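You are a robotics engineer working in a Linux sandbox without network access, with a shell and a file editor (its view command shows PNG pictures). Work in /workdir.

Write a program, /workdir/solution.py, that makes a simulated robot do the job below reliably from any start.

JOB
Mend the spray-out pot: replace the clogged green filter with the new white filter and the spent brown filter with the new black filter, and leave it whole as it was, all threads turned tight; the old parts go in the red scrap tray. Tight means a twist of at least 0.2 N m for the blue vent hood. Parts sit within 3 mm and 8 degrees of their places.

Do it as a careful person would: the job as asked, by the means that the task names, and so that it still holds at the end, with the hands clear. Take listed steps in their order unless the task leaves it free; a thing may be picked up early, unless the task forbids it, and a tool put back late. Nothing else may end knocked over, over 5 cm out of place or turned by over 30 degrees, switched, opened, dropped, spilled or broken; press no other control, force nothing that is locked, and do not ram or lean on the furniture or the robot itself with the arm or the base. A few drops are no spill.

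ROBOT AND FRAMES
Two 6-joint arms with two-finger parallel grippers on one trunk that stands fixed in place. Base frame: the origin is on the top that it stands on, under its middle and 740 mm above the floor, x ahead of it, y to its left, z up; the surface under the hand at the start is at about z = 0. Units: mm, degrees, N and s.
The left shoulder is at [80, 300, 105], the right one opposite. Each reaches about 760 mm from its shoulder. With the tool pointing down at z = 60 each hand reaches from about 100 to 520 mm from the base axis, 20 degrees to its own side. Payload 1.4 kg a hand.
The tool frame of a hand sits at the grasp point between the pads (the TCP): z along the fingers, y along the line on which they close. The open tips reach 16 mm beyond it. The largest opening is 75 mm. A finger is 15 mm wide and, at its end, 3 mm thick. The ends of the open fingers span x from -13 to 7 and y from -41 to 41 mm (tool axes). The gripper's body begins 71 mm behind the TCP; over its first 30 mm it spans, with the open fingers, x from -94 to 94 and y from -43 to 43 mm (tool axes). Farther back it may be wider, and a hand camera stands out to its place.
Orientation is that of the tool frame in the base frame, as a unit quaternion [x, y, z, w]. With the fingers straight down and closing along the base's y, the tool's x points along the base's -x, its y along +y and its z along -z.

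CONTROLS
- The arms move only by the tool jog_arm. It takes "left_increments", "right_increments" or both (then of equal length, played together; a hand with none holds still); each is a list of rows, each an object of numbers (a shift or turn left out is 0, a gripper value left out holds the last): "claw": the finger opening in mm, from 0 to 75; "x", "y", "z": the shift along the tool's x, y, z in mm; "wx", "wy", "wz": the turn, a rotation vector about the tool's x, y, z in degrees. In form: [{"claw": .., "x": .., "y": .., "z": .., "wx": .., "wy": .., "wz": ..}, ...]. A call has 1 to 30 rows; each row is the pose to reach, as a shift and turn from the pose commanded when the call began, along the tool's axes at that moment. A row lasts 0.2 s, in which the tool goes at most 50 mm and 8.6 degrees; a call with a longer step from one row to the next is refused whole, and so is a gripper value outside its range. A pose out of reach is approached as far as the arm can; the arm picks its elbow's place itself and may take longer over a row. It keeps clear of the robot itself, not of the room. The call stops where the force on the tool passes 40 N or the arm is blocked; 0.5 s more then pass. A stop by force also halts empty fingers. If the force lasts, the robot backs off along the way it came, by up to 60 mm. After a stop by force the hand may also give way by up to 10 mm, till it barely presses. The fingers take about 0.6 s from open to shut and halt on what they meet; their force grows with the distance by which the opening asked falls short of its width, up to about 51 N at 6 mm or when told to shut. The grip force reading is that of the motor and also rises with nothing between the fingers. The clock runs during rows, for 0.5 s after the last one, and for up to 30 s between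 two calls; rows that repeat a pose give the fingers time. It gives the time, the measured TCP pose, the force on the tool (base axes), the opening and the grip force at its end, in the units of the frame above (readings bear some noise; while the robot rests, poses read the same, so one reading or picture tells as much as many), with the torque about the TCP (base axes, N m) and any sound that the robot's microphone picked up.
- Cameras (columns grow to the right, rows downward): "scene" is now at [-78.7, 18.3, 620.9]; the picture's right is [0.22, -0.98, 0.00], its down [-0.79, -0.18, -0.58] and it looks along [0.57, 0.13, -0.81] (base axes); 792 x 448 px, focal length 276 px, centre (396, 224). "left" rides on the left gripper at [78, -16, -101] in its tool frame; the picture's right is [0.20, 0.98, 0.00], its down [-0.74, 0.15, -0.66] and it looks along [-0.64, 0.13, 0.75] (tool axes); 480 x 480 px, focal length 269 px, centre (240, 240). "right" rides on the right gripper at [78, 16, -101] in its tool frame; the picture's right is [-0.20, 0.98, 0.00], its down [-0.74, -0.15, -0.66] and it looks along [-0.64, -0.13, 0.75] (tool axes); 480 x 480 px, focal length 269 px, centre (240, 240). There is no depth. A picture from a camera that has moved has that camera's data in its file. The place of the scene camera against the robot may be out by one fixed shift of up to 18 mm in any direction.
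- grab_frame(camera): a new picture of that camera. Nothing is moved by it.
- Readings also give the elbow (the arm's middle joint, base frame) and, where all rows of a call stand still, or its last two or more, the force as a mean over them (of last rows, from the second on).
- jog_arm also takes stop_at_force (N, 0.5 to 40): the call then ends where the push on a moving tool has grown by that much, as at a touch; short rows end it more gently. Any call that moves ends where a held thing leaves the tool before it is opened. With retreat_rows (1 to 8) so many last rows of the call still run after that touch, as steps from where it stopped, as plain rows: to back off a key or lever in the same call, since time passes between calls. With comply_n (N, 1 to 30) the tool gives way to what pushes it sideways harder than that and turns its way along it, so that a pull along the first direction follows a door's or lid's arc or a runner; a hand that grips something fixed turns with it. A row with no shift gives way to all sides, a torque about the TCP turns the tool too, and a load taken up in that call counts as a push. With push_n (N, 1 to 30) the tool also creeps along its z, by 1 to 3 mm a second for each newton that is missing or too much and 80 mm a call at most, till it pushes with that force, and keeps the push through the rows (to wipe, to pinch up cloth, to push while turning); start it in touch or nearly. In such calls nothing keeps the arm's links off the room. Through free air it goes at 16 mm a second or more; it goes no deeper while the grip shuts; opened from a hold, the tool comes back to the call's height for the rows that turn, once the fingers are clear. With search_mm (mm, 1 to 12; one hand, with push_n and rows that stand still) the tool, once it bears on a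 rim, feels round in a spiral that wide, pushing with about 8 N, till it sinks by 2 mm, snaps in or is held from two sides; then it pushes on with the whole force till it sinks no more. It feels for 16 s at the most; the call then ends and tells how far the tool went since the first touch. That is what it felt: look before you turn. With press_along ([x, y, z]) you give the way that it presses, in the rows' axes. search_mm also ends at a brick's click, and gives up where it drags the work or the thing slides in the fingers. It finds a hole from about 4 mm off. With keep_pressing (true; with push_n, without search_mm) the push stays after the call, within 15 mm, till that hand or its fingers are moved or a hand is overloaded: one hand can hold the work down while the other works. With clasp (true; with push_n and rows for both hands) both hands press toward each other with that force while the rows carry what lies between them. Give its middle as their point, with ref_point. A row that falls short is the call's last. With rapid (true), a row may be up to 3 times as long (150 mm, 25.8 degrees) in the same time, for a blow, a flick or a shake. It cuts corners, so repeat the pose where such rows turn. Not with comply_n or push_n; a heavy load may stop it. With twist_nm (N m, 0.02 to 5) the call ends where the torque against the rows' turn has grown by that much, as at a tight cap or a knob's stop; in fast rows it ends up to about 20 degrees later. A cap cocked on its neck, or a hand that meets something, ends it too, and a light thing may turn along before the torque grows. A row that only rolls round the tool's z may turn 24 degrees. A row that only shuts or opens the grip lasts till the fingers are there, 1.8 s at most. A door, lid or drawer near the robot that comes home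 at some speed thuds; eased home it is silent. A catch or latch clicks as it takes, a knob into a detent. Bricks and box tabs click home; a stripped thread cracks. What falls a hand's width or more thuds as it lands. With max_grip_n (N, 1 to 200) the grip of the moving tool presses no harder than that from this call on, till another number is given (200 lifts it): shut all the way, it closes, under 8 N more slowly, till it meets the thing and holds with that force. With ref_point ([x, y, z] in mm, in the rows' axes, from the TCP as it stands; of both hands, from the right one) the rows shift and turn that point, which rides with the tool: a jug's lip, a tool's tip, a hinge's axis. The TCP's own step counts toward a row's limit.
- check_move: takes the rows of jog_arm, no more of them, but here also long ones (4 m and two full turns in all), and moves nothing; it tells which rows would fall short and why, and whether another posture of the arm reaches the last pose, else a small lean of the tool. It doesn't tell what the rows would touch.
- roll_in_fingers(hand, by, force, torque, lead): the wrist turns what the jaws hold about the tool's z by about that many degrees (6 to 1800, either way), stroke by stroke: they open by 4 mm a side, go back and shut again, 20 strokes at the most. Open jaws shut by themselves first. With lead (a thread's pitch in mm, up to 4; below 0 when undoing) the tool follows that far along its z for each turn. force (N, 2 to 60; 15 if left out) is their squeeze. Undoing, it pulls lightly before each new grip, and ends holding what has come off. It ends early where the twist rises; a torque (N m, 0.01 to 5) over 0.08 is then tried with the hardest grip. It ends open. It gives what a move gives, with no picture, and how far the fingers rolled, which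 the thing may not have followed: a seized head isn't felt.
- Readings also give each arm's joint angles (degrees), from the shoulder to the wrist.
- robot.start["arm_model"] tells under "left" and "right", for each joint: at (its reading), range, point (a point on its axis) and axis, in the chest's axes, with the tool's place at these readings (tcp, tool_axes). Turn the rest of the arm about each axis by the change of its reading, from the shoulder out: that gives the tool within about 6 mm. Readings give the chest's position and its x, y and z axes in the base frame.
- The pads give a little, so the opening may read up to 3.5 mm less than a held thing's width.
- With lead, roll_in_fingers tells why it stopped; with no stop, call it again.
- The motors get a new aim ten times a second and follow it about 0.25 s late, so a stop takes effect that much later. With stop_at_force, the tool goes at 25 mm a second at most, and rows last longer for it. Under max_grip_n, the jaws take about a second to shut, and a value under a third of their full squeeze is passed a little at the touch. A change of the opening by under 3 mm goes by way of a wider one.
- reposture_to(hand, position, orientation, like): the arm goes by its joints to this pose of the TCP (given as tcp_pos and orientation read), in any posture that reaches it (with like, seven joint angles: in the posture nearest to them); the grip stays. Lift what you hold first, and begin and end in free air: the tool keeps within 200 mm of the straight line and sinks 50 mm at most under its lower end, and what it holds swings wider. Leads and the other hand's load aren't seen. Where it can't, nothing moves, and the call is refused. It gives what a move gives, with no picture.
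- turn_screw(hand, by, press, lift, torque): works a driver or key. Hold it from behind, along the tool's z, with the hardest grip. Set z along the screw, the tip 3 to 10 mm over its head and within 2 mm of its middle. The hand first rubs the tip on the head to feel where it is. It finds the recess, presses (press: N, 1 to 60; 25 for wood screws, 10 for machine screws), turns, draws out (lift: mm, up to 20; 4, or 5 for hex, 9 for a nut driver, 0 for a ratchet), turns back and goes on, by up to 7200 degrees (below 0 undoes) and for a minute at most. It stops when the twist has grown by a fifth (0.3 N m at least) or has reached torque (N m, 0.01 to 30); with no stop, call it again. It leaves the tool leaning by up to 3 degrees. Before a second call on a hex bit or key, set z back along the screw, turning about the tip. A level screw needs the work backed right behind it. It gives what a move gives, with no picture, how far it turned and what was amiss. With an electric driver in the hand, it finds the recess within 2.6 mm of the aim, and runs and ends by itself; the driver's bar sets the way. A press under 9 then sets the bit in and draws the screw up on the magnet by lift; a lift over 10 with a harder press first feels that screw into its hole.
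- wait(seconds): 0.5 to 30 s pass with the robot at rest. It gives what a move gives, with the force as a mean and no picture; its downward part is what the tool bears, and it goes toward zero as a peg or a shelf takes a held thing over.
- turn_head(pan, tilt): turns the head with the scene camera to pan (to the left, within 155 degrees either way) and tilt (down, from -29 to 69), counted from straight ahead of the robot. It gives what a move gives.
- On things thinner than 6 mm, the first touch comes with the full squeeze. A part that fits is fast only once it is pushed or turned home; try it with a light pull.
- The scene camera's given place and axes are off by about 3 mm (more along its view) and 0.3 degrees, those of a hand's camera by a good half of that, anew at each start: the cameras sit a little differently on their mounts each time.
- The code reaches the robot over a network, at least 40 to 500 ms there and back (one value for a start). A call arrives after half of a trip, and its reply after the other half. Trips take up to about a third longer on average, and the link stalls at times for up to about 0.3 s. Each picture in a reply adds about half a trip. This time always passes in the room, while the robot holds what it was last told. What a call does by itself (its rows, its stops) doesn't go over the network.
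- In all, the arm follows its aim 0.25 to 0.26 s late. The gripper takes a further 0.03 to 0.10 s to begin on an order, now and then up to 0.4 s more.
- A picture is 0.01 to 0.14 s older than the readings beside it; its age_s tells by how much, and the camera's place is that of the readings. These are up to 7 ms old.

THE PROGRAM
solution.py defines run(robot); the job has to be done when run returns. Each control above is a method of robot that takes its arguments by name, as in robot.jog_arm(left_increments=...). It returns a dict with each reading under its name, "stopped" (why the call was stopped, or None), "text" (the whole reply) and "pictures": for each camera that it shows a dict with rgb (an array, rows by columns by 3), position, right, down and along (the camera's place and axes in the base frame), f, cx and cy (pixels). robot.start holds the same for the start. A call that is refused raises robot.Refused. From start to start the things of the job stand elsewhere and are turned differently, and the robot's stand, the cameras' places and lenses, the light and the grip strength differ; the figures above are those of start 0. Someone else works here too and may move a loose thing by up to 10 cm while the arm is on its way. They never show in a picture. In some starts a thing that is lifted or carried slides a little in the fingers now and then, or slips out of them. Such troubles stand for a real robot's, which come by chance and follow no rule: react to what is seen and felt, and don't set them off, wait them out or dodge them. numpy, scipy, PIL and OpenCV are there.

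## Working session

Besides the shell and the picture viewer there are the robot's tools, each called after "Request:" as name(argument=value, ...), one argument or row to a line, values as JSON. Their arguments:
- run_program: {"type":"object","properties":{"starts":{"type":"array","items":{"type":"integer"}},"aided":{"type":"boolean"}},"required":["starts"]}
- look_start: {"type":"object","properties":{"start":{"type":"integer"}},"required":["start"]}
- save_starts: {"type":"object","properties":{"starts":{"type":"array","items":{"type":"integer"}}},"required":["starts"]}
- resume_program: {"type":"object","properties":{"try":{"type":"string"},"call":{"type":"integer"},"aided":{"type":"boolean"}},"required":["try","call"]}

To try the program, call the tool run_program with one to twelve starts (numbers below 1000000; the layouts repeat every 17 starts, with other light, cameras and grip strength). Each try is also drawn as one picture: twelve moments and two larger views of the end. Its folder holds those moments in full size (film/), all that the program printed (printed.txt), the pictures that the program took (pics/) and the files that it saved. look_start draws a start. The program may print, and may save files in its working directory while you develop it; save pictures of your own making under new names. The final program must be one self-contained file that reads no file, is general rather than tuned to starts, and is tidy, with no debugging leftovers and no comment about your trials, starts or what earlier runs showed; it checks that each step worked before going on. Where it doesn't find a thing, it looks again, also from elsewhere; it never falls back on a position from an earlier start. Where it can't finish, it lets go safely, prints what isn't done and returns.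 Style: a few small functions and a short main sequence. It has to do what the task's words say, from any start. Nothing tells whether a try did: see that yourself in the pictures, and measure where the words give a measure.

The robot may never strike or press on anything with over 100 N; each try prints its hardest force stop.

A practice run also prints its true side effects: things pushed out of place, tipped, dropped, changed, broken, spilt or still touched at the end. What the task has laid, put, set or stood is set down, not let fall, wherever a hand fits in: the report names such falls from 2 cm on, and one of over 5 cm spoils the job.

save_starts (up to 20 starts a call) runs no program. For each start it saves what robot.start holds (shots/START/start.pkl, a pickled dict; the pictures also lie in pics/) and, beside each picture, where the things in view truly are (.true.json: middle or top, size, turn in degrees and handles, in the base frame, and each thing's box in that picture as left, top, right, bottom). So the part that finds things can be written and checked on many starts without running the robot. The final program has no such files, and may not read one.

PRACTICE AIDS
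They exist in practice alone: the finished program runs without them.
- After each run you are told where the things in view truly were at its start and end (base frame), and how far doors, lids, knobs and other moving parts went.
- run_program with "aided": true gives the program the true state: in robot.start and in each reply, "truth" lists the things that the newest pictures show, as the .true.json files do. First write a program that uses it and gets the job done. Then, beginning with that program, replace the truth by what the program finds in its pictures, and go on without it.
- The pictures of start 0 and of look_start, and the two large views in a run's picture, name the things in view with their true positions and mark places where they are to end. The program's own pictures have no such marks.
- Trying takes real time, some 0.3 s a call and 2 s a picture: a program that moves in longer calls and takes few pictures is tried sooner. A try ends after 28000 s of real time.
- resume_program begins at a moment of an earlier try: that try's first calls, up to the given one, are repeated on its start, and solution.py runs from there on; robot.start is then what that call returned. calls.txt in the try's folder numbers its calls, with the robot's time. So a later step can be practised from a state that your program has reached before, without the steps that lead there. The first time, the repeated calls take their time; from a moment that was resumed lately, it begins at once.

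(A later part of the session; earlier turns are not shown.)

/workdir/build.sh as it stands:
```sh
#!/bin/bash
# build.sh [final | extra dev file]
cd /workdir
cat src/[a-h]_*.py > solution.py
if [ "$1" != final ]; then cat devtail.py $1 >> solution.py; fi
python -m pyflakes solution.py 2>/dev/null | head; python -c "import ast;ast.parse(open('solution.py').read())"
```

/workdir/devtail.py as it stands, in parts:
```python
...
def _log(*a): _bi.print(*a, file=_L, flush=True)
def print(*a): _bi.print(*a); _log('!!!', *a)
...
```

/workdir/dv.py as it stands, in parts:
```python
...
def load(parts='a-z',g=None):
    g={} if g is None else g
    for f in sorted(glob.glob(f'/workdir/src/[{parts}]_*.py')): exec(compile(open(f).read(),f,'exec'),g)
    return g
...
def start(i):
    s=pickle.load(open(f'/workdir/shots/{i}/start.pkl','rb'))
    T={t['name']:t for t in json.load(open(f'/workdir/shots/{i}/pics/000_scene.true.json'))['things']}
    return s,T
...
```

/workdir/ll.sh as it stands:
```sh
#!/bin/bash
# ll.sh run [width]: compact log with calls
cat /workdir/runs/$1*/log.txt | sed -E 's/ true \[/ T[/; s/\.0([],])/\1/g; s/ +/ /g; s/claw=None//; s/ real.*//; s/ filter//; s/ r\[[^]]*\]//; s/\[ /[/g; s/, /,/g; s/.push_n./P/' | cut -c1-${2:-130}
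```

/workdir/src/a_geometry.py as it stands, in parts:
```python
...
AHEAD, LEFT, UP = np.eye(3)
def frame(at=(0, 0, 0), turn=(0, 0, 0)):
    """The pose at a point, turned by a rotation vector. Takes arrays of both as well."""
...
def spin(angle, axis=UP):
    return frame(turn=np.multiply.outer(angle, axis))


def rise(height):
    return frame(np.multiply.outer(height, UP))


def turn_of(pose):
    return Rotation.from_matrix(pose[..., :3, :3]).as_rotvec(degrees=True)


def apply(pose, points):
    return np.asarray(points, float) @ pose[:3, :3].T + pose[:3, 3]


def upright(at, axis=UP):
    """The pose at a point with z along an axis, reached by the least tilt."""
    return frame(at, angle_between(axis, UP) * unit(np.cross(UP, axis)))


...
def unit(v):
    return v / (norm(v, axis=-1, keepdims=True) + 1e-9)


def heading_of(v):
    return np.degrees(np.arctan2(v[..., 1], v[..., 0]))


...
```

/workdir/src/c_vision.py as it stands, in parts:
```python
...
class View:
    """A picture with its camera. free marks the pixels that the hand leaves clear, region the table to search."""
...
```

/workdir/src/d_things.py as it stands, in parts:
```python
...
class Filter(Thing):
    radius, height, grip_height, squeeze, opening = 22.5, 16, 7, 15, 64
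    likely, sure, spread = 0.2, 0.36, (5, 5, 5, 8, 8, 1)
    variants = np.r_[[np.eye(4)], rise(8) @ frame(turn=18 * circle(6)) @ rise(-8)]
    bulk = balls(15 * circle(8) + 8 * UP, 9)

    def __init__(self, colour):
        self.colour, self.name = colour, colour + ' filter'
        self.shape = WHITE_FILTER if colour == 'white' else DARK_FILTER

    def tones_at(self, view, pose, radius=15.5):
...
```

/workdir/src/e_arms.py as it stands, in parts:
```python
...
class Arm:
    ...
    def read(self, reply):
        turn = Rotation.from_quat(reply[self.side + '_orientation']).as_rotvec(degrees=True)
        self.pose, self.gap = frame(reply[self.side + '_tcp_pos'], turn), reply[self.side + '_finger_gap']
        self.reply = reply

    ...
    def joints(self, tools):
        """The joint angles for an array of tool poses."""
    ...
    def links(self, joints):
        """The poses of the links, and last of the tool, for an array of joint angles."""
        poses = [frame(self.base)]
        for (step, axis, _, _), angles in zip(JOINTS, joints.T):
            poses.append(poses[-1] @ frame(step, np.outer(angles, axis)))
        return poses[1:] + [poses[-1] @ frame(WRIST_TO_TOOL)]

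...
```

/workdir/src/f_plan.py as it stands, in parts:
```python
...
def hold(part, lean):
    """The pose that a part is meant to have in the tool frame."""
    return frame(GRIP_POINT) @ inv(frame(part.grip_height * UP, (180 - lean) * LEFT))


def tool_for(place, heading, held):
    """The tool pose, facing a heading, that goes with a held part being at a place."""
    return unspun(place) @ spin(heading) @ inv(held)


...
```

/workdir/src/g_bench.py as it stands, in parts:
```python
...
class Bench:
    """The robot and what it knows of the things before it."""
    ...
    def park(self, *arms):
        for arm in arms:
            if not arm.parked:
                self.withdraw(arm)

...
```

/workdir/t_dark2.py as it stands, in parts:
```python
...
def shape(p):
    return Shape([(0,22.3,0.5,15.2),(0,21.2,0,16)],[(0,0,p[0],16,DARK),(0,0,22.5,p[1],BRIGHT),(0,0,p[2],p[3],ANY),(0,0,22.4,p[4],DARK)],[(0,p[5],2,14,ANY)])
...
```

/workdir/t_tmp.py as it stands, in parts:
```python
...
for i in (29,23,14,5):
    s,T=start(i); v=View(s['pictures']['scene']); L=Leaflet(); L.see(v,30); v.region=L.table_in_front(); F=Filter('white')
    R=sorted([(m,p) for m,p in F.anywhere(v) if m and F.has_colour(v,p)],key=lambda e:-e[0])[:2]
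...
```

View /workdir/pics/z.png

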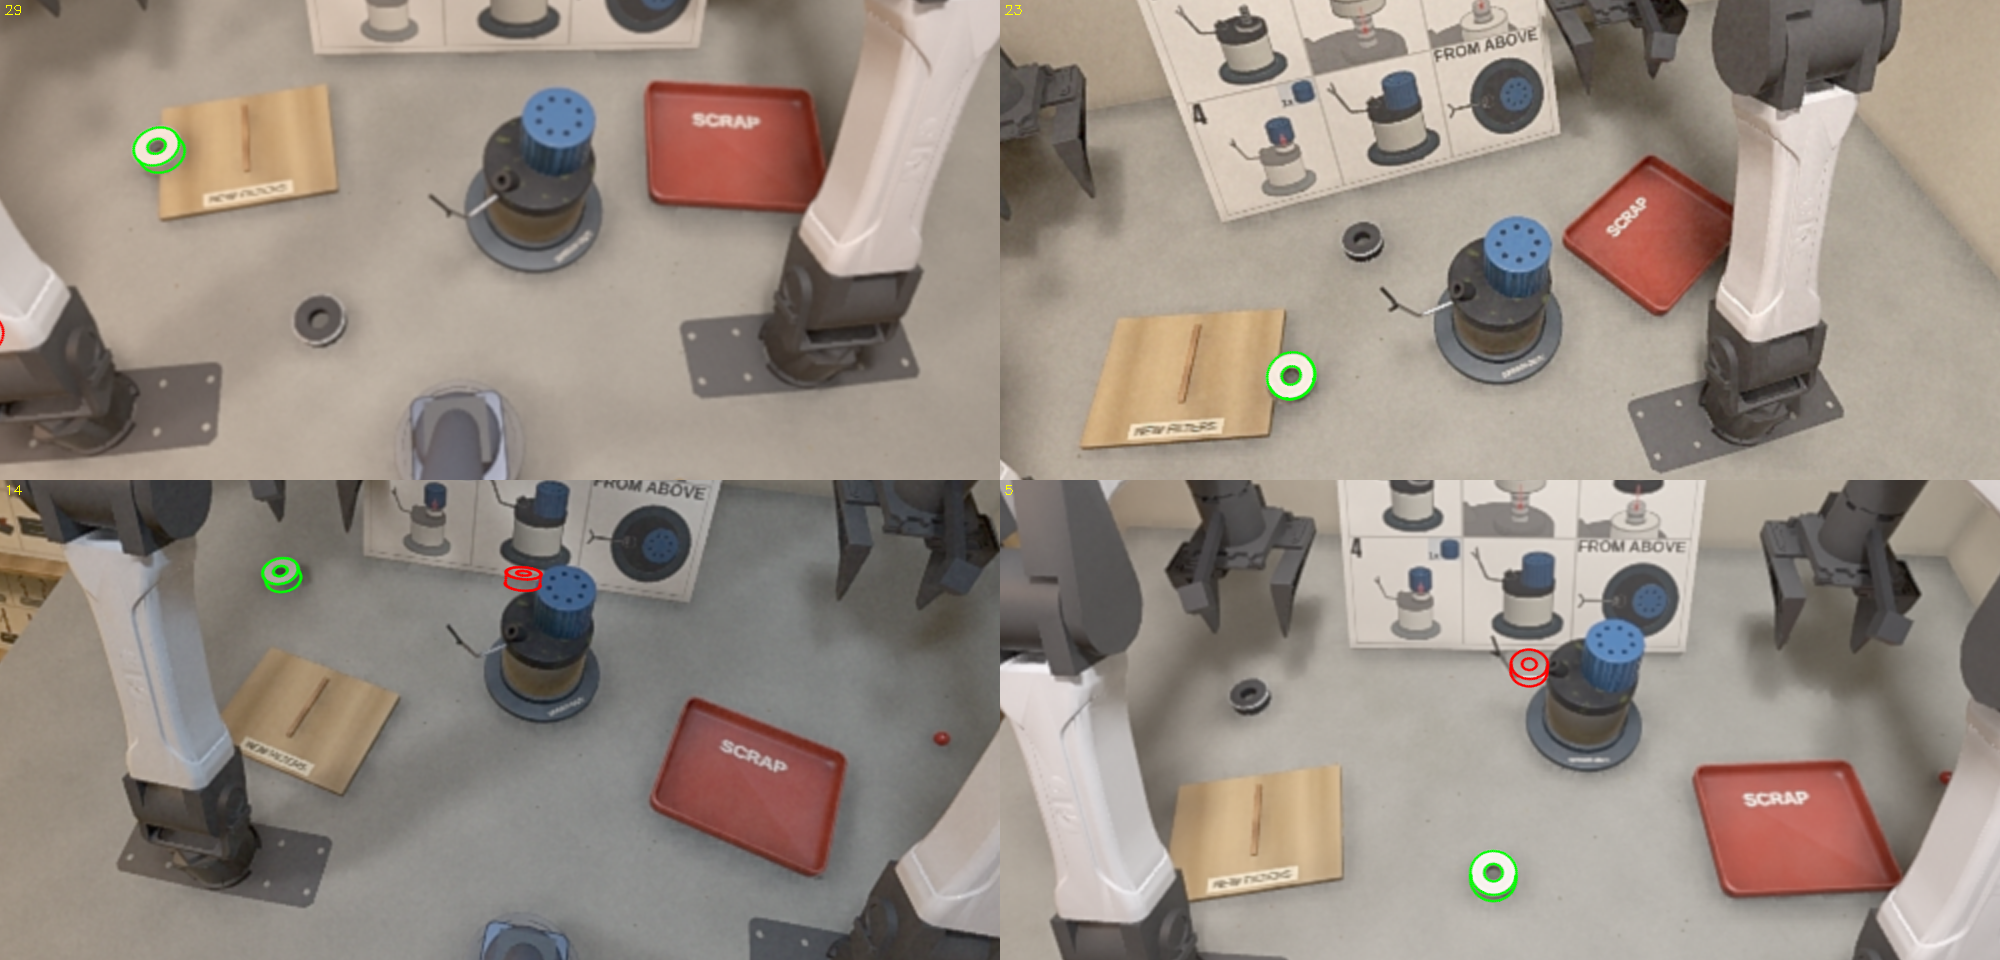

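```bash
cd /workdir && sed -i 's/likely, sure, spread = 0.2, 0.36, (5, 5, 5, 8, 8, 1)/likely, sure, spread = 0.3, 0.43, (5, 5, 5, 8, 8, 1)/' src/d_things.py && ./build.sh
```

```text
(no output)
```

Request:
run_program(
  starts=[2,13,14,16],
  aided=true,
)

```text
start 2: the program ran to its end; ended at 386 s after 186 calls; force stops 0; side effects: none; picture: runs/014_start2/film.png
truly, at the start (base frame, mm): spray-out pot middle [146.0, 151.0, 71.0], turned -165.0 degrees; white filter middle [372.0, 370.0, 8.0], turned 135.0 degrees; black filter middle [259.0, 294.0, 17.0], turned 165.0 degrees; blue vent hood middle [110.0, 141.0, 121.0], turned -165.0 degrees; scrap tray top [169.0, -66.0, 4.0], turned -58.0 degrees; red bead middle [268.0, -308.0, 7.0], turned -89.0 degrees; filter board middle [204.0, 353.0, 7.0], turned -87.0 degrees; spray-out pot leaflet middle [476.0, 53.0, 133.0], turned -100.0 degrees; red scrap tray middle [169.0, -66.0, 11.0], turned -58.0 degrees
truly, at the end (base frame, mm): spray-out pot middle [141.0, 150.0, 71.0], turned -157.0 degrees; white filter middle [372.0, 370.0, 8.0], turned 135.0 degrees; black filter middle [259.0, 294.0, 17.0], turned 165.0 degrees; blue vent hood middle [290.0, 29.0, 23.0], turned -20.0 degrees; clogged green filter middle [203.0, -124.0, 22.0], turned -140.0 degrees; spent brown filter middle [150.0, -41.0, 12.0], turned -141.0 degrees; scrap tray top [169.0, -66.0, 4.0], turned -58.0 degrees; red bead middle [268.0, -308.0, 7.0], turned -89.0 degrees; filter board middle [204.0, 353.0, 7.0], turned -87.0 degrees; red scrap tray middle [169.0, -66.0, 11.0], turned -58.0 degrees; spray-out pot leaflet middle [476.0, 53.0, 133.0], turned -100.0 degrees
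the green filter slipped out of the fingers
the right hand was held up on its way
the right hand was held up on its way
the green filter has not stayed in its place
the left hand was held up on its way
the right hand was held up on its way
the right hand was held up on its way
Not done: scrap the green filter, fit the white filter, fit the black filter, screw the hood on tight

start 13: the program ran to its end; ended at 464 s after 208 calls; force stops 0; side effects: none; picture: runs/014_start13/film.png
truly, at the start (base frame, mm): spray-out pot middle [201.0, -30.0, 71.0], turned -37.0 degrees; white filter middle [403.0, 388.0, 8.0], turned 49.0 degrees; black filter middle [153.0, 256.0, 8.0], turned -154.0 degrees; blue vent hood middle [231.0, -53.0, 121.0], turned -37.0 degrees; scrap tray top [280.0, -252.0, 4.0], turned -98.0 degrees; filter board middle [267.0, 227.0, 7.0], turned -97.0 degrees; red scrap tray middle [280.0, -252.0, 11.0], turned -98.0 degrees; red bead middle [318.0, -458.0, 7.0], turned -89.0 degrees; spray-out pot leaflet middle [508.0, 93.0, 133.0], turned -80.0 degrees
truly, at the end (base frame, mm): spray-out pot middle [199.0, -26.0, 71.0], turned -31.0 degrees; white filter middle [231.0, -46.0, 114.0], turned -28.0 degrees; black filter middle [153.0, 256.0, 8.0], turned -154.0 degrees; blue vent hood middle [115.0, 60.0, 23.0], turned 80.0 degrees; clogged green filter middle [274.0, -287.0, 12.0], turned 0.0 degrees; spent brown filter middle [283.0, -217.0, 12.0], turned 10.0 degrees; scrap tray top [280.0, -252.0, 4.0], turned -98.0 degrees; red scrap tray middle [280.0, -252.0, 11.0], turned -98.0 degrees; filter board middle [267.0, 227.0, 7.0], turned -97.0 degrees; red bead middle [318.0, -458.0, 7.0], turned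 -89.0 degrees; spray-out pot leaflet middle [508.0, 93.0, 133.0], turned -80.0 degrees; brass key peg middle [-42.0, -118.0, 11.0], turned -89.0 degrees
the left hand cannot get at the pot
the fingers did not close on the black filter
the right hand was held up on its way
the right hand was held up on its way
the right hand was held up on its way
the right hand was held up on its way
the right hand was held up on its way
Not done: fit the black filter, screw the hood on tight

start 14: the program ran to its end; ended at 586 s after 268 calls; force stops 0; side effects: none; picture: runs/014_start14/film.png
truly, at the start (base frame, mm): spray-out pot middle [312.0, 43.0, 71.0], turned -53.0 degrees; white filter middle [409.0, 372.0, 8.0], turned -150.0 degrees; blue vent hood middle [334.0, 13.0, 121.0], turned -53.0 degrees; scrap tray top [226.0, -200.0, 4.0], turned -105.0 degrees; red bead middle [318.0, -408.0, 7.0], turned -89.0 degrees; filter board middle [219.0, 274.0, 7.0], turned -102.0 degrees; red scrap tray middle [226.0, -200.0, 11.0], turned -105.0 degrees; spray-out pot leaflet middle [559.0, 71.0, 133.0], turned -90.0 degrees
truly, at the end (base frame, mm): spray-out pot middle [310.0, 32.0, 71.0], turned -44.0 degrees; blue vent hood middle [336.0, 6.0, 121.0], turned 74.0 degrees; clogged green filter middle [213.0, -237.0, 12.0], turned 8.0 degrees; spent brown filter middle [242.0, -157.0, 12.0], turned -59.0 degrees; scrap tray top [226.0, -200.0, 4.0], turned -105.0 degrees; filter board middle [219.0, 274.0, 7.0], turned -102.0 degrees; red bead middle [318.0, -408.0, 7.0], turned -89.0 degrees; red scrap tray middle [226.0, -200.0, 11.0], turned -105.0 degrees; spray-out pot leaflet middle [559.0, 71.0, 133.0], turned -90.0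 degrees; brass key peg middle [-42.0, -68.0, 11.0], turned -89.0 degrees
The pot is mended.

start 16: the program ran to its end; ended at 511 s after 254 calls; force stops 0; side effects: none; picture: runs/014_start16/film.png
truly, at the start (base frame, mm): spray-out pot middle [248.0, -90.0, 71.0], turned -68.0 degrees; white filter middle [168.0, 70.0, 17.0], turned 128.0 degrees; black filter middle [127.0, 208.0, 13.0], turned -162.0 degrees; blue vent hood middle [262.0, -125.0, 121.0], turned -68.0 degrees; scrap tray top [413.0, -321.0, 4.0], turned -81.0 degrees; red scrap tray middle [413.0, -321.0, 11.0], turned -81.0 degrees; red bead middle [619.0, -382.0, 7.0], turned -44.0 degrees; spray-out pot leaflet middle [439.0, 78.0, 133.0], turned -39.0 degrees; filter board middle [103.0, 110.0, 7.0], turned -48.0 degrees
truly, at the end (base frame, mm): spray-out pot middle [248.0, -90.0, 71.0], turned -67.0 degrees; white filter middle [264.0, -124.0, 114.0], turned 127.0 degrees; black filter middle [127.0, 208.0, 13.0], turned -162.0 degrees; blue vent hood middle [124.0, -89.0, 23.0], turned 97.0 degrees; clogged green filter middle [420.0, -275.0, 12.0], turned -78.0 degrees; spent brown filter middle [429.0, -359.0, 12.0], turned -150.0 degrees; scrap tray top [413.0, -321.0, 4.0], turned -81.0 degrees; red scrap tray middle [413.0, -321.0, 11.0], turned -81.0 degrees; filter board middle [103.0, 110.0, 7.0], turned -48.0 degrees; spray-out pot leaflet middle [439.0, 78.0, 133.0], turned -39.0 degrees; red bead middle [619.0, -382.0, 7.0], turned -44.0 degrees
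the fingers did not close on the black filter
the fingers did not close on the black filter
the fingers did not close on the black filter
the fingers did not close on the black filter
the fingers did not close on the black filter
the fingers did not close on the black filter
Not done: fit the black filter, screw the hood on tight
```

```bash
cd /workdir; tail -qn1 runs/014_start*/log.txt; echo; ./ll.sh 014_start2 170 | sed -n '/== put_down \[.scrap/,$p' | sed -n '/== bring \[.green/,$p' | sed -E 's/ T\[[^]]*\] g/ g/' | head -70
```

```text
end real 715s cpu 77s
end real 914s cpu 76s
end real 805s cpu 80s
end real 639s cpu 94s

== bring ['green','scrap tray'] #106
== pick_up ['green','scrap tray'] #106
 arm ('left',20)
 #107 t231 l n8 claw=64 p[92.9 106.5 209. ] e[1.8 -2. 2. ] F[-1,-0.6,1.6] g64.2 
 v32 #108 pot m=0.49 [93.2 97.4 123.1] t[-7.6 -0.8] h-157 T[141,150,71] yaw -157.0 tilt 0
 heading -96 rel -16
 #109 t234 l n4  p[91.5 109.4 161.8] e[-1.5 3.8 -0.3] F[-0.8,-0.4,1.9] g64.2 
 v33 #110 pot m=0.56 [92.1 102.3 122.3] t[-8. -0.9] h-155 T[141,150,71] yaw -157.0 tilt 0
 #111 t235 l n2  p[92. 107.5 142.4] e[-0.1 -0.5 1. ] F[-0.4,-0.6,1.6] g64.2 
 v34 #112 pot m=0.57 [91.5 104.7 122.4] t[-7.7 -0.8] h-156 T[141,150,71] yaw -157.0 tilt 0
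 #113 t237 l n1  p[91.4 109.6 141.6] e[-0.1 -0.8 0. ] F[-0.7,-1.8,2.5] g64.2 
 v35 #114 pot m=0.54 [91.7 103.6 122.4] t[-7.6 -0.8] h-152 T[141,150,71] yaw -157.0 tilt 0
 #115 t240 l n2 claw=0 {'max_grip_n': 15} p[91.2 109.9 141. ] e[-0.2 0.3 -0.6] F[0.4,-0.2,-1.1] g42.2 
 held green at [-0. 0. -0.] lean 20.0 side 0.0
!!! the green slipped out of the fingers
== free_hands [] #116
 #117 t244 l n2 claw=75 p[92.4 109.9 194.6] e[0.2 0.1 0. ] F[-0.2,-0.4,-0.4] g74.4 
 #118 t246 l n4  p[92.1 108.8 225. ] e[-0.3 -1.1 0. ] F[-0.8,1.3,-2.7] g74.4 
 #119 t250 l n17  p[278. 301.9 199.8] e[-2. 1.9 -0.2] F[-2.4,0,-1.6] g74.4 
== bring ['green','scrap tray'] #119
 v36 #120 NO green m=0.18 None T[107,135,114] yaw -166.0 tilt 0
 v37 #121 NO green m=0.18 None T[107,135,114] yaw -166.0 tilt 0
 #122 t256 l n5  p[260.9 392.5 201.4] e[1.5 -0.5 1.4] F[2,1,2.1] g74.4 
 v38 #123 NO green m=0.17 None T[107,135,114] yaw -166.0 tilt 0
 v39 #124 NO green m=0.18 None T[107,135,114] yaw -166.0 tilt 0
 #125 t262 l n9  p[261.1 206.6 198.5] e[1.7 -0.4 -1.5] F[0.9,-1.2,1.3] g74.4 
 v40 #126 NO green m=0.15 None T[107,135,114] yaw -166.0 tilt 0
 v41 #127 NO green m=0.17 None T[107,135,114] yaw -166.0 tilt 0
 #128 t268 l n6  p[167.2 110.4 200.3] e[-2.8 1. 0.3] F[0.7,-1.3,2.3] g74.4 
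 v42 #129 NO green m=0.22 None T[107,135,114] yaw -166.0 tilt 0
 v43 #130 NO green m=0.18 None T[107,135,114] yaw -166.0 tilt 0
 #131 t274 l n5  p[61.3 78.7 200.6] e[1.3 -1.3 0.6] F[1,-1.2,0.4] g74.4 
 v44 #132 NO green m=0.35 None T[107,135,114] yaw -166.0 tilt 0
 v45 #133 NO green m=0.17 None T[107,135,114] yaw -166.0 tilt 0
 #134 t284 l n16  p[280.1 302.4 199.3] e[0.1 2.4 -0.7] F[-1.4,-0.1,-1.9] g74.4 
 #135 t286 r n5  p[267.3 -357.4 205.6] e[7.9 35.6 5.6] F[3.3,31.7,6.8] g72.2 
!!! the right hand was held up on its way
== free_hands [] #135
 #136 t287 r n2 claw=75 p[267.2 -357.5 205.6] e[-0.1 -0.1 0. ] F[4.4,30.7,6.8] g72.2 
 #137 t288 r n3  p[261.5 -351.2 217.2] e[-5.7 6.3 -7.8] F[7.6,21.2,-11.4] g73.0 
 #138 t290 r n3  p[285.8 -348. 192.1] e[5.8 -48. -7.9] F[0.6,0.4,2.1] g75.0 
!!! the right hand was held up on its way
== free_hands [] #138
 #139 t291 r n2 claw=75 p[285.9 -347.5 192. ] e[0.1 0.5 -0.1] F[0.4,-1.2,1.7] g75.0 
 #140 t292 r n5  p[288.5 -347.1 224.8] e[2.6 0.4 -0.2] F[-2.4,-0.5,-2.2] g75.0 
 #141 t294 r n3  p[278.3 -301.8 201.6] e[-1.7 -1.8 1.6] F[1.6,0.4,2.8] g75.0 
== bring ['green','scrap tray'] #141
== pick_up ['green','scrap tray'] #141
 arm ('left',20)
 #142 t298 l n16 claw=64 p[96.1 105. 207. ] e[4.3 -4.2 0.5] F[-0.5,0.2,-0.3] g64.2 
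 v46 #143 green m=0.47 [93. 97.4 121.8] t[-8.1 0.8] h-152 T[107,135,114] yaw -166.0 tilt 0 tones [-181. 8. -118.] rim -111
 heading -96 rel -16
 #144 t301 l n4  p[93.4 109.4 160.5] e[-0.5 3.4 -0.2] F[-1.1,-0.3,2.5] g64.2 
 v47 #145 green m=0.41 [93.7 103.7 122.7] t[-8.4 -1.9] h-152 T[107,135,114] yaw -166.0 tilt 0 tones [-180. 4. -109.] rim -113
 #146 t302 l n2  p[92.4 108.5 141.6] e[-0.9 -1.1 -0.2] F[1.7,-1.3,2.6] g64.2 
 v48 #147 green m=0.52 [90.8 105.2 122.2] t[-7.2 -0.6] h-152 T[107,135,114] yaw -166.0 tilt 0 tones [-179. 3. -103.] rim -108
 #148 t306 l n2 claw=0 {'max_grip_n': 15} p[92.2 108.2 141.4] e[-0.2 -0.3 -0.2] F[-2.2,1.9,0.6] g41.1 
 held green at [-0. -0. 0.] lean 20.0 side 0.0
 #149 t308 l n7  p[91.7 105.9 196.3] e[-0.5 -2.3 -0.1] F[-0.5,1.9,-3.4] g41.1 
== put_down ['scrap tray'] #149
 #150 t311 l n8  p[137.6 -69.8 89.6] e[1.3 4. 0.9] F[-1.5,3.6,-0.9] g41.1 
 v49 #151 held green m=0.62 [136.8 -70.4 68.4] t[-1.7 1.5] h-108 T[155,-39,62] yaw -175.0 tilt 6 tones [-184. 0. -110.] rim -138
 held green at [2.7 -0.4 0.6] lean 17.4 side 0.7
 v49 #151 scrap tray m=-1.00 [152.5 -105. 0. ] t[0. 0.] h120 T[169,-66,11] yaw -58.0 tilt 0
 #152 t316 l n6  p[170. -137.2 90.5] e[-0.7 -1.1 0.3] F[-2.5,4.4,-1.7] g41.1 
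 v50 #153 held green m=0.59 [169.9 -136.9 69.1] t[-0.6 -0.4] h-76 T[186,-107,61] yaw -144.0 tilt 7 tones [-174. -2. -106.] rim -133
 held green at [3.3 -0.2 0.6] lean 17.2 side 0.2
 v50 #153 scrap tray m=-1.00 [167.5 -130. 0. ] t[0. 0.] h128 T[169,-66,11] yaw -58.0 tilt 0
 heading -76 rel 0
 #154 t320 l n4  p[187.4 -155.1 59.9] e[-2.5 3.8 4.5] F[-2.1,6.9,7.6] g41.1 
```

```bash
cd /workdir && ./ll.sh 014_start2 150 | sed -n '/#154 /,$p' | sed -E 's/ T\[[^]]*\] g/ g/' | head -32; echo ======; ./ll.sh 014_start13 150 | sed -n '/== bring \[.white/,$p' | sed -E 's/ T\[[^]]*\] g/ g/' | grep -E -B4 -A3 '!!!' | head -50
```

```text
 #154 t320 l n4  p[187.4 -155.1 59.9] e[-2.5 3.8 4.5] F[-2.1,6.9,7.6] g41.1 
 #155 t326 l n27  {P: 4} p[188.4 -156.1 59.5] e[1. -1. -0.4] F[-2.6,7.8,-0.3] g41.1 
 #156 t327 l n2 claw=64 p[189.2 -159.3 62. ] e[0.8 -3.2 -1.5] F[-1.6,4.5,-1.3] g64.2 
 #157 t329 l n7  p[190.3 -160. 117.2] e[1.1 -0.7 0.2] F[-1.7,6.4,-3.2] g64.2 
 v51 #158 green m=0.53 [188.7 -161.2 32.5] t[-17.6 -10.2] h-77 T[203,-124,22] yaw -140.0 tilt 32 tones [-98. -3. -92.] rim -43
 v51 #158 scrap tray m=-1.00 [155. -125. 0.] t[0. 0.] h124 T[169,-66,11] yaw -58.0 tilt 0
!!! the green has not stayed in its place
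== free_hands [] #158
 #159 t334 l n2 claw=75 p[190.2 -160.1 117.5] e[-0.1 -0.1 0.3] F[-1.1,5.8,-2.9] g75.0 
 #160 t336 l n7  p[194.3 -177.9 148.7] e[4.1 -17.8 -23.8] F[0.6,-3,-0.6] g75.0 
 TEXT left hand out of reach,approached as far as the arm can: row 5 (row 5: joint 4 at its end (1 is at the shoulder); short by 9.0 mm and 0.0 degree
 #161 t342 l n27  p[275.9 314.1 231.2] e[-4.1 14.1 31.2] F[-0.3,0.6,-2.4] g75.0 
!!! the left hand was held up on its way
== free_hands [] #161
 #162 t343 l n2 claw=75 p[275.9 314.1 231.3] e[0. 0. 0.1] F[-0.4,0.4,-1.6] g75.0 
 #163 t344 l n1  p[275.7 314.2 231.7] e[-0.2 0.1 -0.6] F[0.4,0.5,-1.6] g75.0 
 #164 t346 l n3  p[278.4 301.1 200.8] e[-1.6 1.1 0.8] F[1.7,1.6,1.6] g75.0 
== bring ['green','scrap tray'] #164
 v52 #165 NO green m=0.16 None T[203,-124,22] yaw -140.0 tilt 32
 v53 #166 NO green m=0.15 None T[203,-124,22] yaw -140.0 tilt 32
 #167 t351 l n5  p[260.9 392.7 200.7] e[1.5 -0.3 0.7] F[-1.1,-1,-1.9] g75.0 
 v54 #168 NO green m=0.17 None T[203,-124,22] yaw -140.0 tilt 32
 v55 #169 NO green m=0.14 None T[203,-124,22] yaw -140.0 tilt 32
 #170 t357 l n9  p[260.6 206.2 200.6] e[1.2 -0.8 0.6] F[1.5,0.1,1.5] g75.0 
 v56 #171 NO green m=0.09 None T[203,-124,22] yaw -140.0 tilt 32
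 v57 #172 NO green m=0.15 None T[203,-124,22] yaw -140.0 tilt 32
 #173 t362 l n6  p[170.1 108.6 199.7] e[0.1 -0.8 -0.3] F[0.9,-1.9,2.9] g75.0 
 v58 #174 NO green m=0.38 None T[203,-124,22] yaw -140.0 tilt 32
 v59 #175 NO green m=0.15 None T[203,-124,22] yaw -140.0 tilt 32
 #176 t368 l n5  p[58.1 80.8 199.6] e[-1.9 0.8 -0.4] F[0.1,-2,2.2] g75.0 
 v60 #177 NO green m=0.36 None T[203,-124,22] yaw -140.0 tilt 32
 v61 #178 NO green m=0.08 None T[203,-124,22] yaw -140.0 tilt 32
======
 #183 t377 l n7  p[155.3 244.4 94.2] e[1.2 -11. 74.5] F[0,0.1,0] g63.7 
 TEXT left hand out of reach,approached as far as the arm can: row 1 (row 1: the arm would meet the robot's body; short by 12.0 mm and 1.0 degrees)
 v65 #184 black m=0.63 [156.2 256.4 -0.3] t[-0.2 -0.7] h0 T[153,256,8] yaw -154.0 tilt 0 tones [-102. -1. 8.] rim -21
 #185 t383 l n2 claw=0 {'max_grip_n': 15} p[156.1 244.1 94.3] e[0.8 -0.3 0.1] F[-0.4,0.2,0.6] g0.0 
!!! the fingers did not close on the black
== free_hands [] #185
 #186 t384 l n2 claw=75 p[156.5 244. 94.3] e[0.4 -0.1 0. ] F[0.2,0.1,1.1] g74.5 
 #187 t387 l n7  p[155.9 242.4 149.5] e[-0.6 -1.6 0.2] F[0.3,1.6,-2.9] g74.5 
--
== pick_up ['black','pot'] #188
 arm ('right',32)
 #189 t395 r n23 claw=64 p[196.1 224.7 94.4] e[38.2 -26.5 10.8] F[-2,-6.3,-2.4] g64.1 
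 TEXT right hand out of reach,approached as far as the arm can: row 22 (row 22: the arm would meet the other arm; short by 8.0 mm and 1.0 degrees)
!!! the right hand was held up on its way
== free_hands [] #189
 #190 t397 r n2 claw=75 p[192. 230.1 96.1] e[-4.1 5.4 1.7] F[-1,0.6,0.6] g75.0 
 #191 t398 r n7  p[191. 232.4 99. ] e[-1. 2.3 -52.1] F[-2.8,-7.4,-2.5] g75.0 
--
== pick_up ['black','pot'] #192
 arm ('right',32)
 #193 t409 r n23 claw=64 p[190.9 228.5 97.6] e[33. -22.7 14. ] F[-0.7,-0.3,1.9] g64.4 
 TEXT right hand out of reach,approached as far as the arm can: row 22 (row 22: the arm would meet the other arm; short by 10.0 mm and 1.0 degrees)
!!! the right hand was held up on its way
== free_hands [] #193
 #194 t410 r n2 claw=75 p[189.4 233.6 96.2] e[-1.5 5.1 -1.4] F[-2.2,-6.8,-2.5] g75.0 
 #195 t412 r n7  p[189.6 233.6 124.3] e[0.2 -0. -26.9] F[-1.2,-4.6,-0.1] g75.0 
--
== pick_up ['black','pot'] #196
 arm ('right',32)
 #197 t424 r n23 claw=64 p[191.9 231. 99.3] e[34. -20.2 15.7] F[0.5,6.3,1.5] g64.3 
 TEXT right hand out of reach,approached as far as the arm can: row 22 (row 22: the arm would meet the other arm; short by 14.0 mm and 2.0 degrees)
!!! the right hand was held up on its way
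== free_hands [] #197
 #198 t426 r n2 claw=75 p[192.8 232. 101.2] e[0.9 1. 1.9] F[0.2,-0.2,0.2] g75.0 
 #199 t427 r n7  p[192. 232.6 126.7] e[-0.8 0.6 -29.5] F[-0.6,-1.7,0.1] g75.0 
--
== pick_up ['black','pot'] #200
 arm ('right',32)
 #201 t438 r n23 claw=64 p[197.8 221.9 100.9] e[39.9 -29.3 17.3] F[0.2,-0.7,1.6] g64.6 
 TEXT right hand out of reach,approached as far as the arm can: row 22 (row 22: the arm would meet the other arm; short by 15.0 mm and 2.0 degrees)
!!! the right hand was held up on its way
== free_hands [] #201
 #202 t440 r n2 claw=75 p[191.7 230.9 102.3] e[-6.1 9. 1.4] F[-1.4,-3.1,-0.3] g74.6 
 #203 t442 r n7  p[191.8 232.3 129.2] e[0.1 1.4 -28.1] F[-0.9,-3.4,-1] g74.6 
--
== pick_up ['black','pot'] #204
 arm ('right',32)
 #205 t455 r n23 claw=64 p[190.7 234. 95.5] e[32.8 -17.2 11.9] F[-1.7,-8.5,-1.7] g69.1 
 TEXT right hand out of reach,approached as far as the arm can: row 22 (row 22: the arm would meet the other arm; short by 7.0 mm and 1.0 degrees)
!!! the right hand was held up on its way
```

View /workdir/runs/014_start13/film.png

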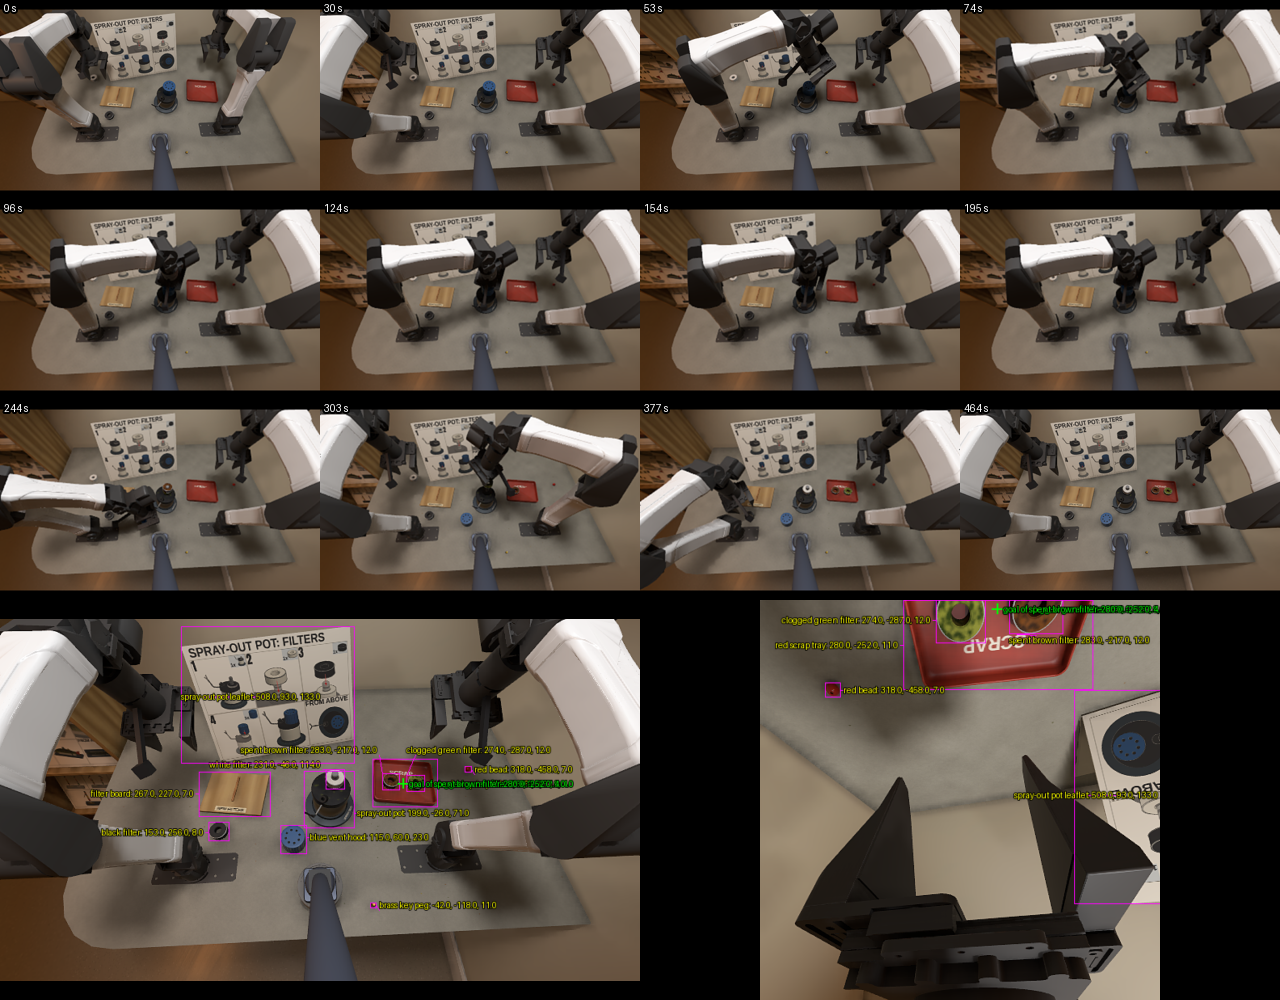

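```bash
cd /workdir && cat > t_off.py <<'EOF'
from dv import *
from scipy.optimize import least_squares
import re
load('a-e',globals())
def tool_of(pic,side,s0):
    p0=s0['pictures'][side]; T0=frame(s0[side+'_tcp_pos'],Rotation.from_quat(s0[side+'_orientation']).as_rotvec(degrees=True))
    return View(pic).pose@inv(inv(T0)@View(p0).pose)
class R: pass
for run in sys.argv[1:]:
    n=int(run.split('start')[1]); s0,_=start(n); r=R(); r.start=s0
    arms={s:Arm(r,s) for s in ('left','right')}; data={'left':[],'right':[]}; side=None
    for line in open(f'runs/{run}/log.txt'):
        m=re.match(r'  #\d+ t\d+ (l|r) ',line)
        if m: side='left' if m[1]=='l' else 'right'
        m=re.match(r'    v(\d+) #\d+ (held )?(hood|\w+ filter|pot) m=([\d.]+) \[',line)
        if not m or not side or float(m[4])<.45: continue
        d=pickle.load(open(f'runs/{run}/ov/{int(m[1]):03d}.pkl','rb'))
        if d['pic']['rgb'].shape[1]!=480: continue
        nums=[float(x) for x in re.findall(r'-?\d+\.?\d*',line.split('m=')[1])]
        P=upright(nums[1:4],apply(frame(turn=nums[4:6]+[0]),UP)); 
        if 'true' not in line: continue
        c=np.array(nums[7:10]); T=tool_of(d['pic'],side,s0)
        if m[3]=='pot':
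            yaw=nums[10]; c=np.r_[c[:2]+38*np.array([np.cos(np.radians(yaw)),np.sin(np.radians(yaw))]),106]; h=0
        else: h=23 if m[3]=='hood' else 8
        data[side].append((T,inv(T)@P@rise(h),c,m[3] in('pot','hood') and not m[2],m[3]))
    for side,D in data.items():
        if len(D)<4: continue
        a=arms[side]; Q=a.joints(np.array([x[0] for x in D])); L=np.array([x[1] for x in D]); C=np.array([x[2] for x in D]); lev=np.array([x[3] for x in D])
        def errs(o):
            P=a.links(Q+o)[-1]@L; return P[:,:3,3]-C, 57.3*P[lev,:2,2]
        def rep(name,o):
            e,t=errs(o); print(f'  {name:6s}',o,'pos rms',np.sqrt((e**2).mean(0)),'max %.0f'%norm(e,axis=1).max(),'tilt rms %.1f'%np.sqrt((t**2).sum(1).mean()))
        print(run,side,len(D)); rep('raw',np.zeros(6))
        E=np.eye(6)[[3,4]]; rep('tilt',least_squares(lambda o:errs(o@E)[1].ravel(),np.zeros(2)).x@E)
        rep('all',least_squares(lambda o:np.r_[errs(o)[0].ravel(),3*errs(o)[1].ravel(),.5*o],np.zeros(6)).x)
EOF
python t_off.py 014_start2 014_start13 014_start14 014_start16 011_start0
```

```text
014_start2 left 41
  raw    [0. 0. 0. 0. 0. 0.] pos rms [14.7 31.7 15.5] max 46 tilt rms 7.7
  tilt   [ 0.   0.   0.   7.7 -0.8  0. ] pos rms [20.4  4.8  9.2] max 31 tilt rms 0.3
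  all    [ 3.7  1.4  1.2  4.7 -2.4 -2.7] pos rms [3.8 4.  1.3] max 15 tilt rms 0.9
014_start13 left 52
  raw    [0. 0. 0. 0. 0. 0.] pos rms [2.3 4.6 5.4] max 13 tilt rms 1.4
  tilt   [ 0.   0.   0.   1.2 -0.2  0. ] pos rms [3.6 1.8 4.2] max 12 tilt rms 0.8
  all    [0.5 0.6 0.1 0.6 0.2 0.6] pos rms [1.5 1.9 1.6] max 8 tilt rms 0.8
014_start13 right 10
  raw    [0. 0. 0. 0. 0. 0.] pos rms [1.6 2.1 4.7] max 14 tilt rms 1.0
  tilt   [ 0.   0.   0.  -0.2  1.   0. ] pos rms [4.7 3.1 4.9] max 16 tilt rms 0.4
  all    [ 1.2  0.5 -0.2 -0.1  1.4  1.5] pos rms [0.9 1.1 4.5] max 13 tilt rms 0.6
014_start14 left 43
  raw    [0. 0. 0. 0. 0. 0.] pos rms [1.7 2.5 3.9] max 9 tilt rms 2.7
  tilt   [ 0.   0.   0.   1.7 -1.8  0. ] pos rms [3.6 8.  2.7] max 12 tilt rms 1.2
  all    [-0.6  1.3 -1.1  1.3 -1.7  0.1] pos rms [1.2 1.8 1.7] max 6 tilt rms 1.2
014_start14 right 53
  raw    [0. 0. 0. 0. 0. 0.] pos rms [1.9 3.8 5.5] max 15 tilt rms 3.0
  tilt   [0.  0.  0.  1.3 2.7 0. ] pos rms [2.7 7.9 4.5] max 15 tilt rms 0.7
  all    [ 0.9  0.8 -0.1  0.5  2.1 -1.8] pos rms [1.4 1.2 1.8] max 9 tilt rms 0.6
014_start16 right 93
  raw    [0. 0. 0. 0. 0. 0.] pos rms [10.8 16.5 11.5] max 31 tilt rms 4.5
  tilt   [0.  0.  0.  4.  2.2 0. ] pos rms [11.6  4.1  7.4] max 19 tilt rms 0.3
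  all    [-1.   2.1 -1.2  3.2  2.3  0.9] pos rms [3.1 4.7 2.2] max 19 tilt rms 0.4
011_start0 left 39
  raw    [0. 0. 0. 0. 0. 0.] pos rms [1.9 8.7 6. ] max 12 tilt rms 2.9
  tilt   [ 0.   0.   0.   2.8 -0.2  0. ] pos rms [7.8 3.4 4.3] max 14 tilt rms 0.5
  all    [ 0.5  1.8 -1.6  2.7  0.   0.1] pos rms [2.4 2.7 1.2] max 11 tilt rms 0.5
011_start0 right 22
  raw    [0. 0. 0. 0. 0. 0.] pos rms [2.2 5.6 2.9] max 11 tilt rms 1.5
  tilt   [0.  0.  0.  1.  0.9 0. ] pos rms [1.2 1.7 2.1] max 5 tilt rms 0.7
  all    [0.3 0.  0.4 0.6 1.7 2. ] pos rms [1.3 1.1 1. ] max 4 tilt rms 0.7
```

```bash
cd /workdir && cat > exp4.py <<'EOF'
def dev_run(robot):
    b=Bench(robot); b.park(*b.arms); arm=b.arms[0]; out=[]
    def check(arm,poses):
        steps=inv(arm.pose)@poses
        rows=[dict(zip(('x','y','z','wx','wy','wz'),row)) for row in np.c_[steps[:,:3,3],turn_of(steps)].tolist()]
        return robot.check_move(**{arm.side+'_increments':rows})
    t0=_time.time()
    for r in (85,105,125,150,180):
      for lean in (0,12,24,36):
        for rel in (-120,-105,-90,-60,-30,0,30,60,90,105,120):
            place=frame(arm.base*[1,1,0])@spin(-25)@frame((r,0,0))
            T=tool_for(place,-25+rel,hold(b.black,lean))
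            R=check(arm,np.array([frame(70*unit(place[:3,3]*[1,1,0]-arm.base*[1,1,0])+65*UP)@T,rise(55)@T,T]))
            out.append(('l',r,lean,rel,T,R['text']))
            if len(out)<4: _log({k:v for k,v in R.items()})
    _log('time',_time.time()-t0)
    arm=b.arms[1]
    for x,y in ((153,256),(127,208),(200,200),(250,200),(300,200),(200,150),(150,150),(100,150),(60,100),(60,50),(60,0),(100,0),(30,-100),(300,300)):
      for lean in (20,32):
        for rel in (-60,0,60):
            place=frame((x,y,0)); T=tool_for(place,heading_of(place[:3,3]-arm.base)+rel,hold(b.black,lean))
            R=check(arm,np.array([frame((0,-100,80))@T,rise(55)@T,T])); out.append(('r',(x,y),lean,rel,T,R['text']))
    _pickle.dump((out,[a.pose for a in b.arms]),open('chk.pkl','wb'))
EOF
./build.sh exp4.py
```

```text
(no output)
```

Request:
run_program(
  starts=[13],
  aided=true,
)

```text
start 13: the program ran to its end; ended at 111 s after 306 calls; force stops 0; side effects: none; picture: runs/015_start13/film.png
truly, at the start (base frame, mm): spray-out pot middle [201.0, -30.0, 71.0], turned -37.0 degrees; white filter middle [403.0, 388.0, 8.0], turned 49.0 degrees; black filter middle [153.0, 256.0, 8.0], turned -154.0 degrees; blue vent hood middle [231.0, -53.0, 121.0], turned -37.0 degrees; scrap tray top [280.0, -252.0, 4.0], turned -98.0 degrees; filter board middle [267.0, 227.0, 7.0], turned -97.0 degrees; red scrap tray middle [280.0, -252.0, 11.0], turned -98.0 degrees; red bead middle [318.0, -458.0, 7.0], turned -89.0 degrees; spray-out pot leaflet middle [508.0, 93.0, 133.0], turned -80.0 degrees
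truly, at the end (base frame, mm): spray-out pot middle [201.0, -30.0, 71.0], turned -37.0 degrees; white filter middle [403.0, 388.0, 8.0], turned 49.0 degrees; black filter middle [153.0, 256.0, 8.0], turned -154.0 degrees; blue vent hood middle [231.0, -53.0, 121.0], turned -37.0 degrees; scrap tray top [280.0, -252.0, 4.0], turned -98.0 degrees; red scrap tray middle [280.0, -252.0, 11.0], turned -98.0 degrees; filter board middle [267.0, 227.0, 7.0], turned -97.0 degrees; red bead middle [318.0, -458.0, 7.0], turned -89.0 degrees; spray-out pot leaflet middle [508.0, 93.0, 133.0], turned -80.0 degrees; brass key peg middle [-42.0, -118.0, 11.0], turned -89.0 degrees
```

```bash
cd /workdir; grep -v '^  #' runs/015_start13/log.txt | cut -c1-900 | sed -n '1p;3,4p'; python - <<'EOF'
import pickle,re,collections
out,P=pickle.load(open('runs/015_start13/chk.pkl','rb'))
print(collections.Counter(re.sub(r'[\d.]+','N',o[5])[:170] for o in out).most_common(8))
EOF
```

```text
{'stopped': None, 'text': "left hand would fall short: row 2, 3 (row 2: the arm would meet the robot's body; short by 54.0 mm and 0.0 degrees; no clear posture reaches the last pose from here)", 'left hand would fall short': "row 2, 3 (row 2: the arm would meet the robot's body; short by 54.0 mm and 0.0 degrees; no clear posture reaches the last pose from here)", 'truth': [{'name': 'spray-out pot', 'centre': [201.0, -30.0, 71.0], 'size': [172.0, 132.0, 142.0], 'yaw': -37.0, 'tilt': 0, 'foot_top_z': [0.0, 142.0]}, {'name': 'white filter', 'centre': [403.0, 388.0, 8.0], 'size': [45.0, 45.0, 16.0], 'yaw': 49.0, 'tilt': 0, 'foot_top_z': [0.0, 16.0]}, {'name': 'black filter', 'centre': [153.0, 256.0, 8.0], 'size': [45.0, 45.0, 16.0], 'yaw': -154.0, 'tilt': 0, 'foot_top_z': [0.0, 16.0]}, {'name': 'blue vent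 hood', 'centre': [231.0, -53.0, 121.0], 'size': [58.0, 58.0, 46.0], 'yaw': -37.0, 'tilt
{'stopped': None, 'text': "left hand would fall short: row 2, 3 (row 2: the arm would meet the robot's body; short by 35.0 mm and 0.0 degrees; no clear posture reaches the last pose from here)", 'left hand would fall short': "row 2, 3 (row 2: the arm would meet the robot's body; short by 35.0 mm and 0.0 degrees; no clear posture reaches the last pose from here)", 'truth': [{'name': 'spray-out pot', 'centre': [201.0, -30.0, 71.0], 'size': [172.0, 132.0, 142.0], 'yaw': -37.0, 'tilt': 0, 'foot_top_z': [0.0, 142.0]}, {'name': 'white filter', 'centre': [403.0, 388.0, 8.0], 'size': [45.0, 45.0, 16.0], 'yaw': 49.0, 'tilt': 0, 'foot_top_z': [0.0, 16.0]}, {'name': 'black filter', 'centre': [153.0, 256.0, 8.0], 'size': [45.0, 45.0, 16.0], 'yaw': -154.0, 'tilt': 0, 'foot_top_z': [0.0, 16.0]}, {'name': 'blue vent hood', 'centre': [231.0, -53.0, 121.0], 'size': [58.0, 58.0, 46.0], 'yaw': -37.0, 'tilt
time 97.61469507217407
[('every row is in reach', 85), ("left hand would fall short: row N, N (row N: the arm would meet the robot's body; short by N mm and N degrees; no clear posture reaches the last pose from here; it does w", 43), ("left hand would fall short: row N, N (row N: the arm would meet the robot's body; short by N mm and N degrees; no clear posture reaches the last pose from here)", 34), ("left hand would fall short: row N (row N: the arm would meet the robot's body; short by N mm and N degrees; no clear posture reaches the last pose from here; it does with", 26), ('left hand would fall short: row N, N, N (row N: joint N at its end (N is at the shoulder); short by N mm and N degrees; no clear posture reaches the last pose from here; ', 13), ('right hand would fall short: row N, N (row N: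 the arm would meet the other arm; short by N mm and N degrees; no clear posture reaches the last pose from here; it does wit', 10), ('left hand would fall short: row N, N, N (row N: joint N at its end (N is at the shoulder); short by N mm and N degrees; no clear posture reaches the last pose from here)', 9), ("right hand would fall short: row N, N (row N: the arm would meet the robot's body; short by N mm and N degrees; no clear posture reaches the last pose from here)", 9)]
```

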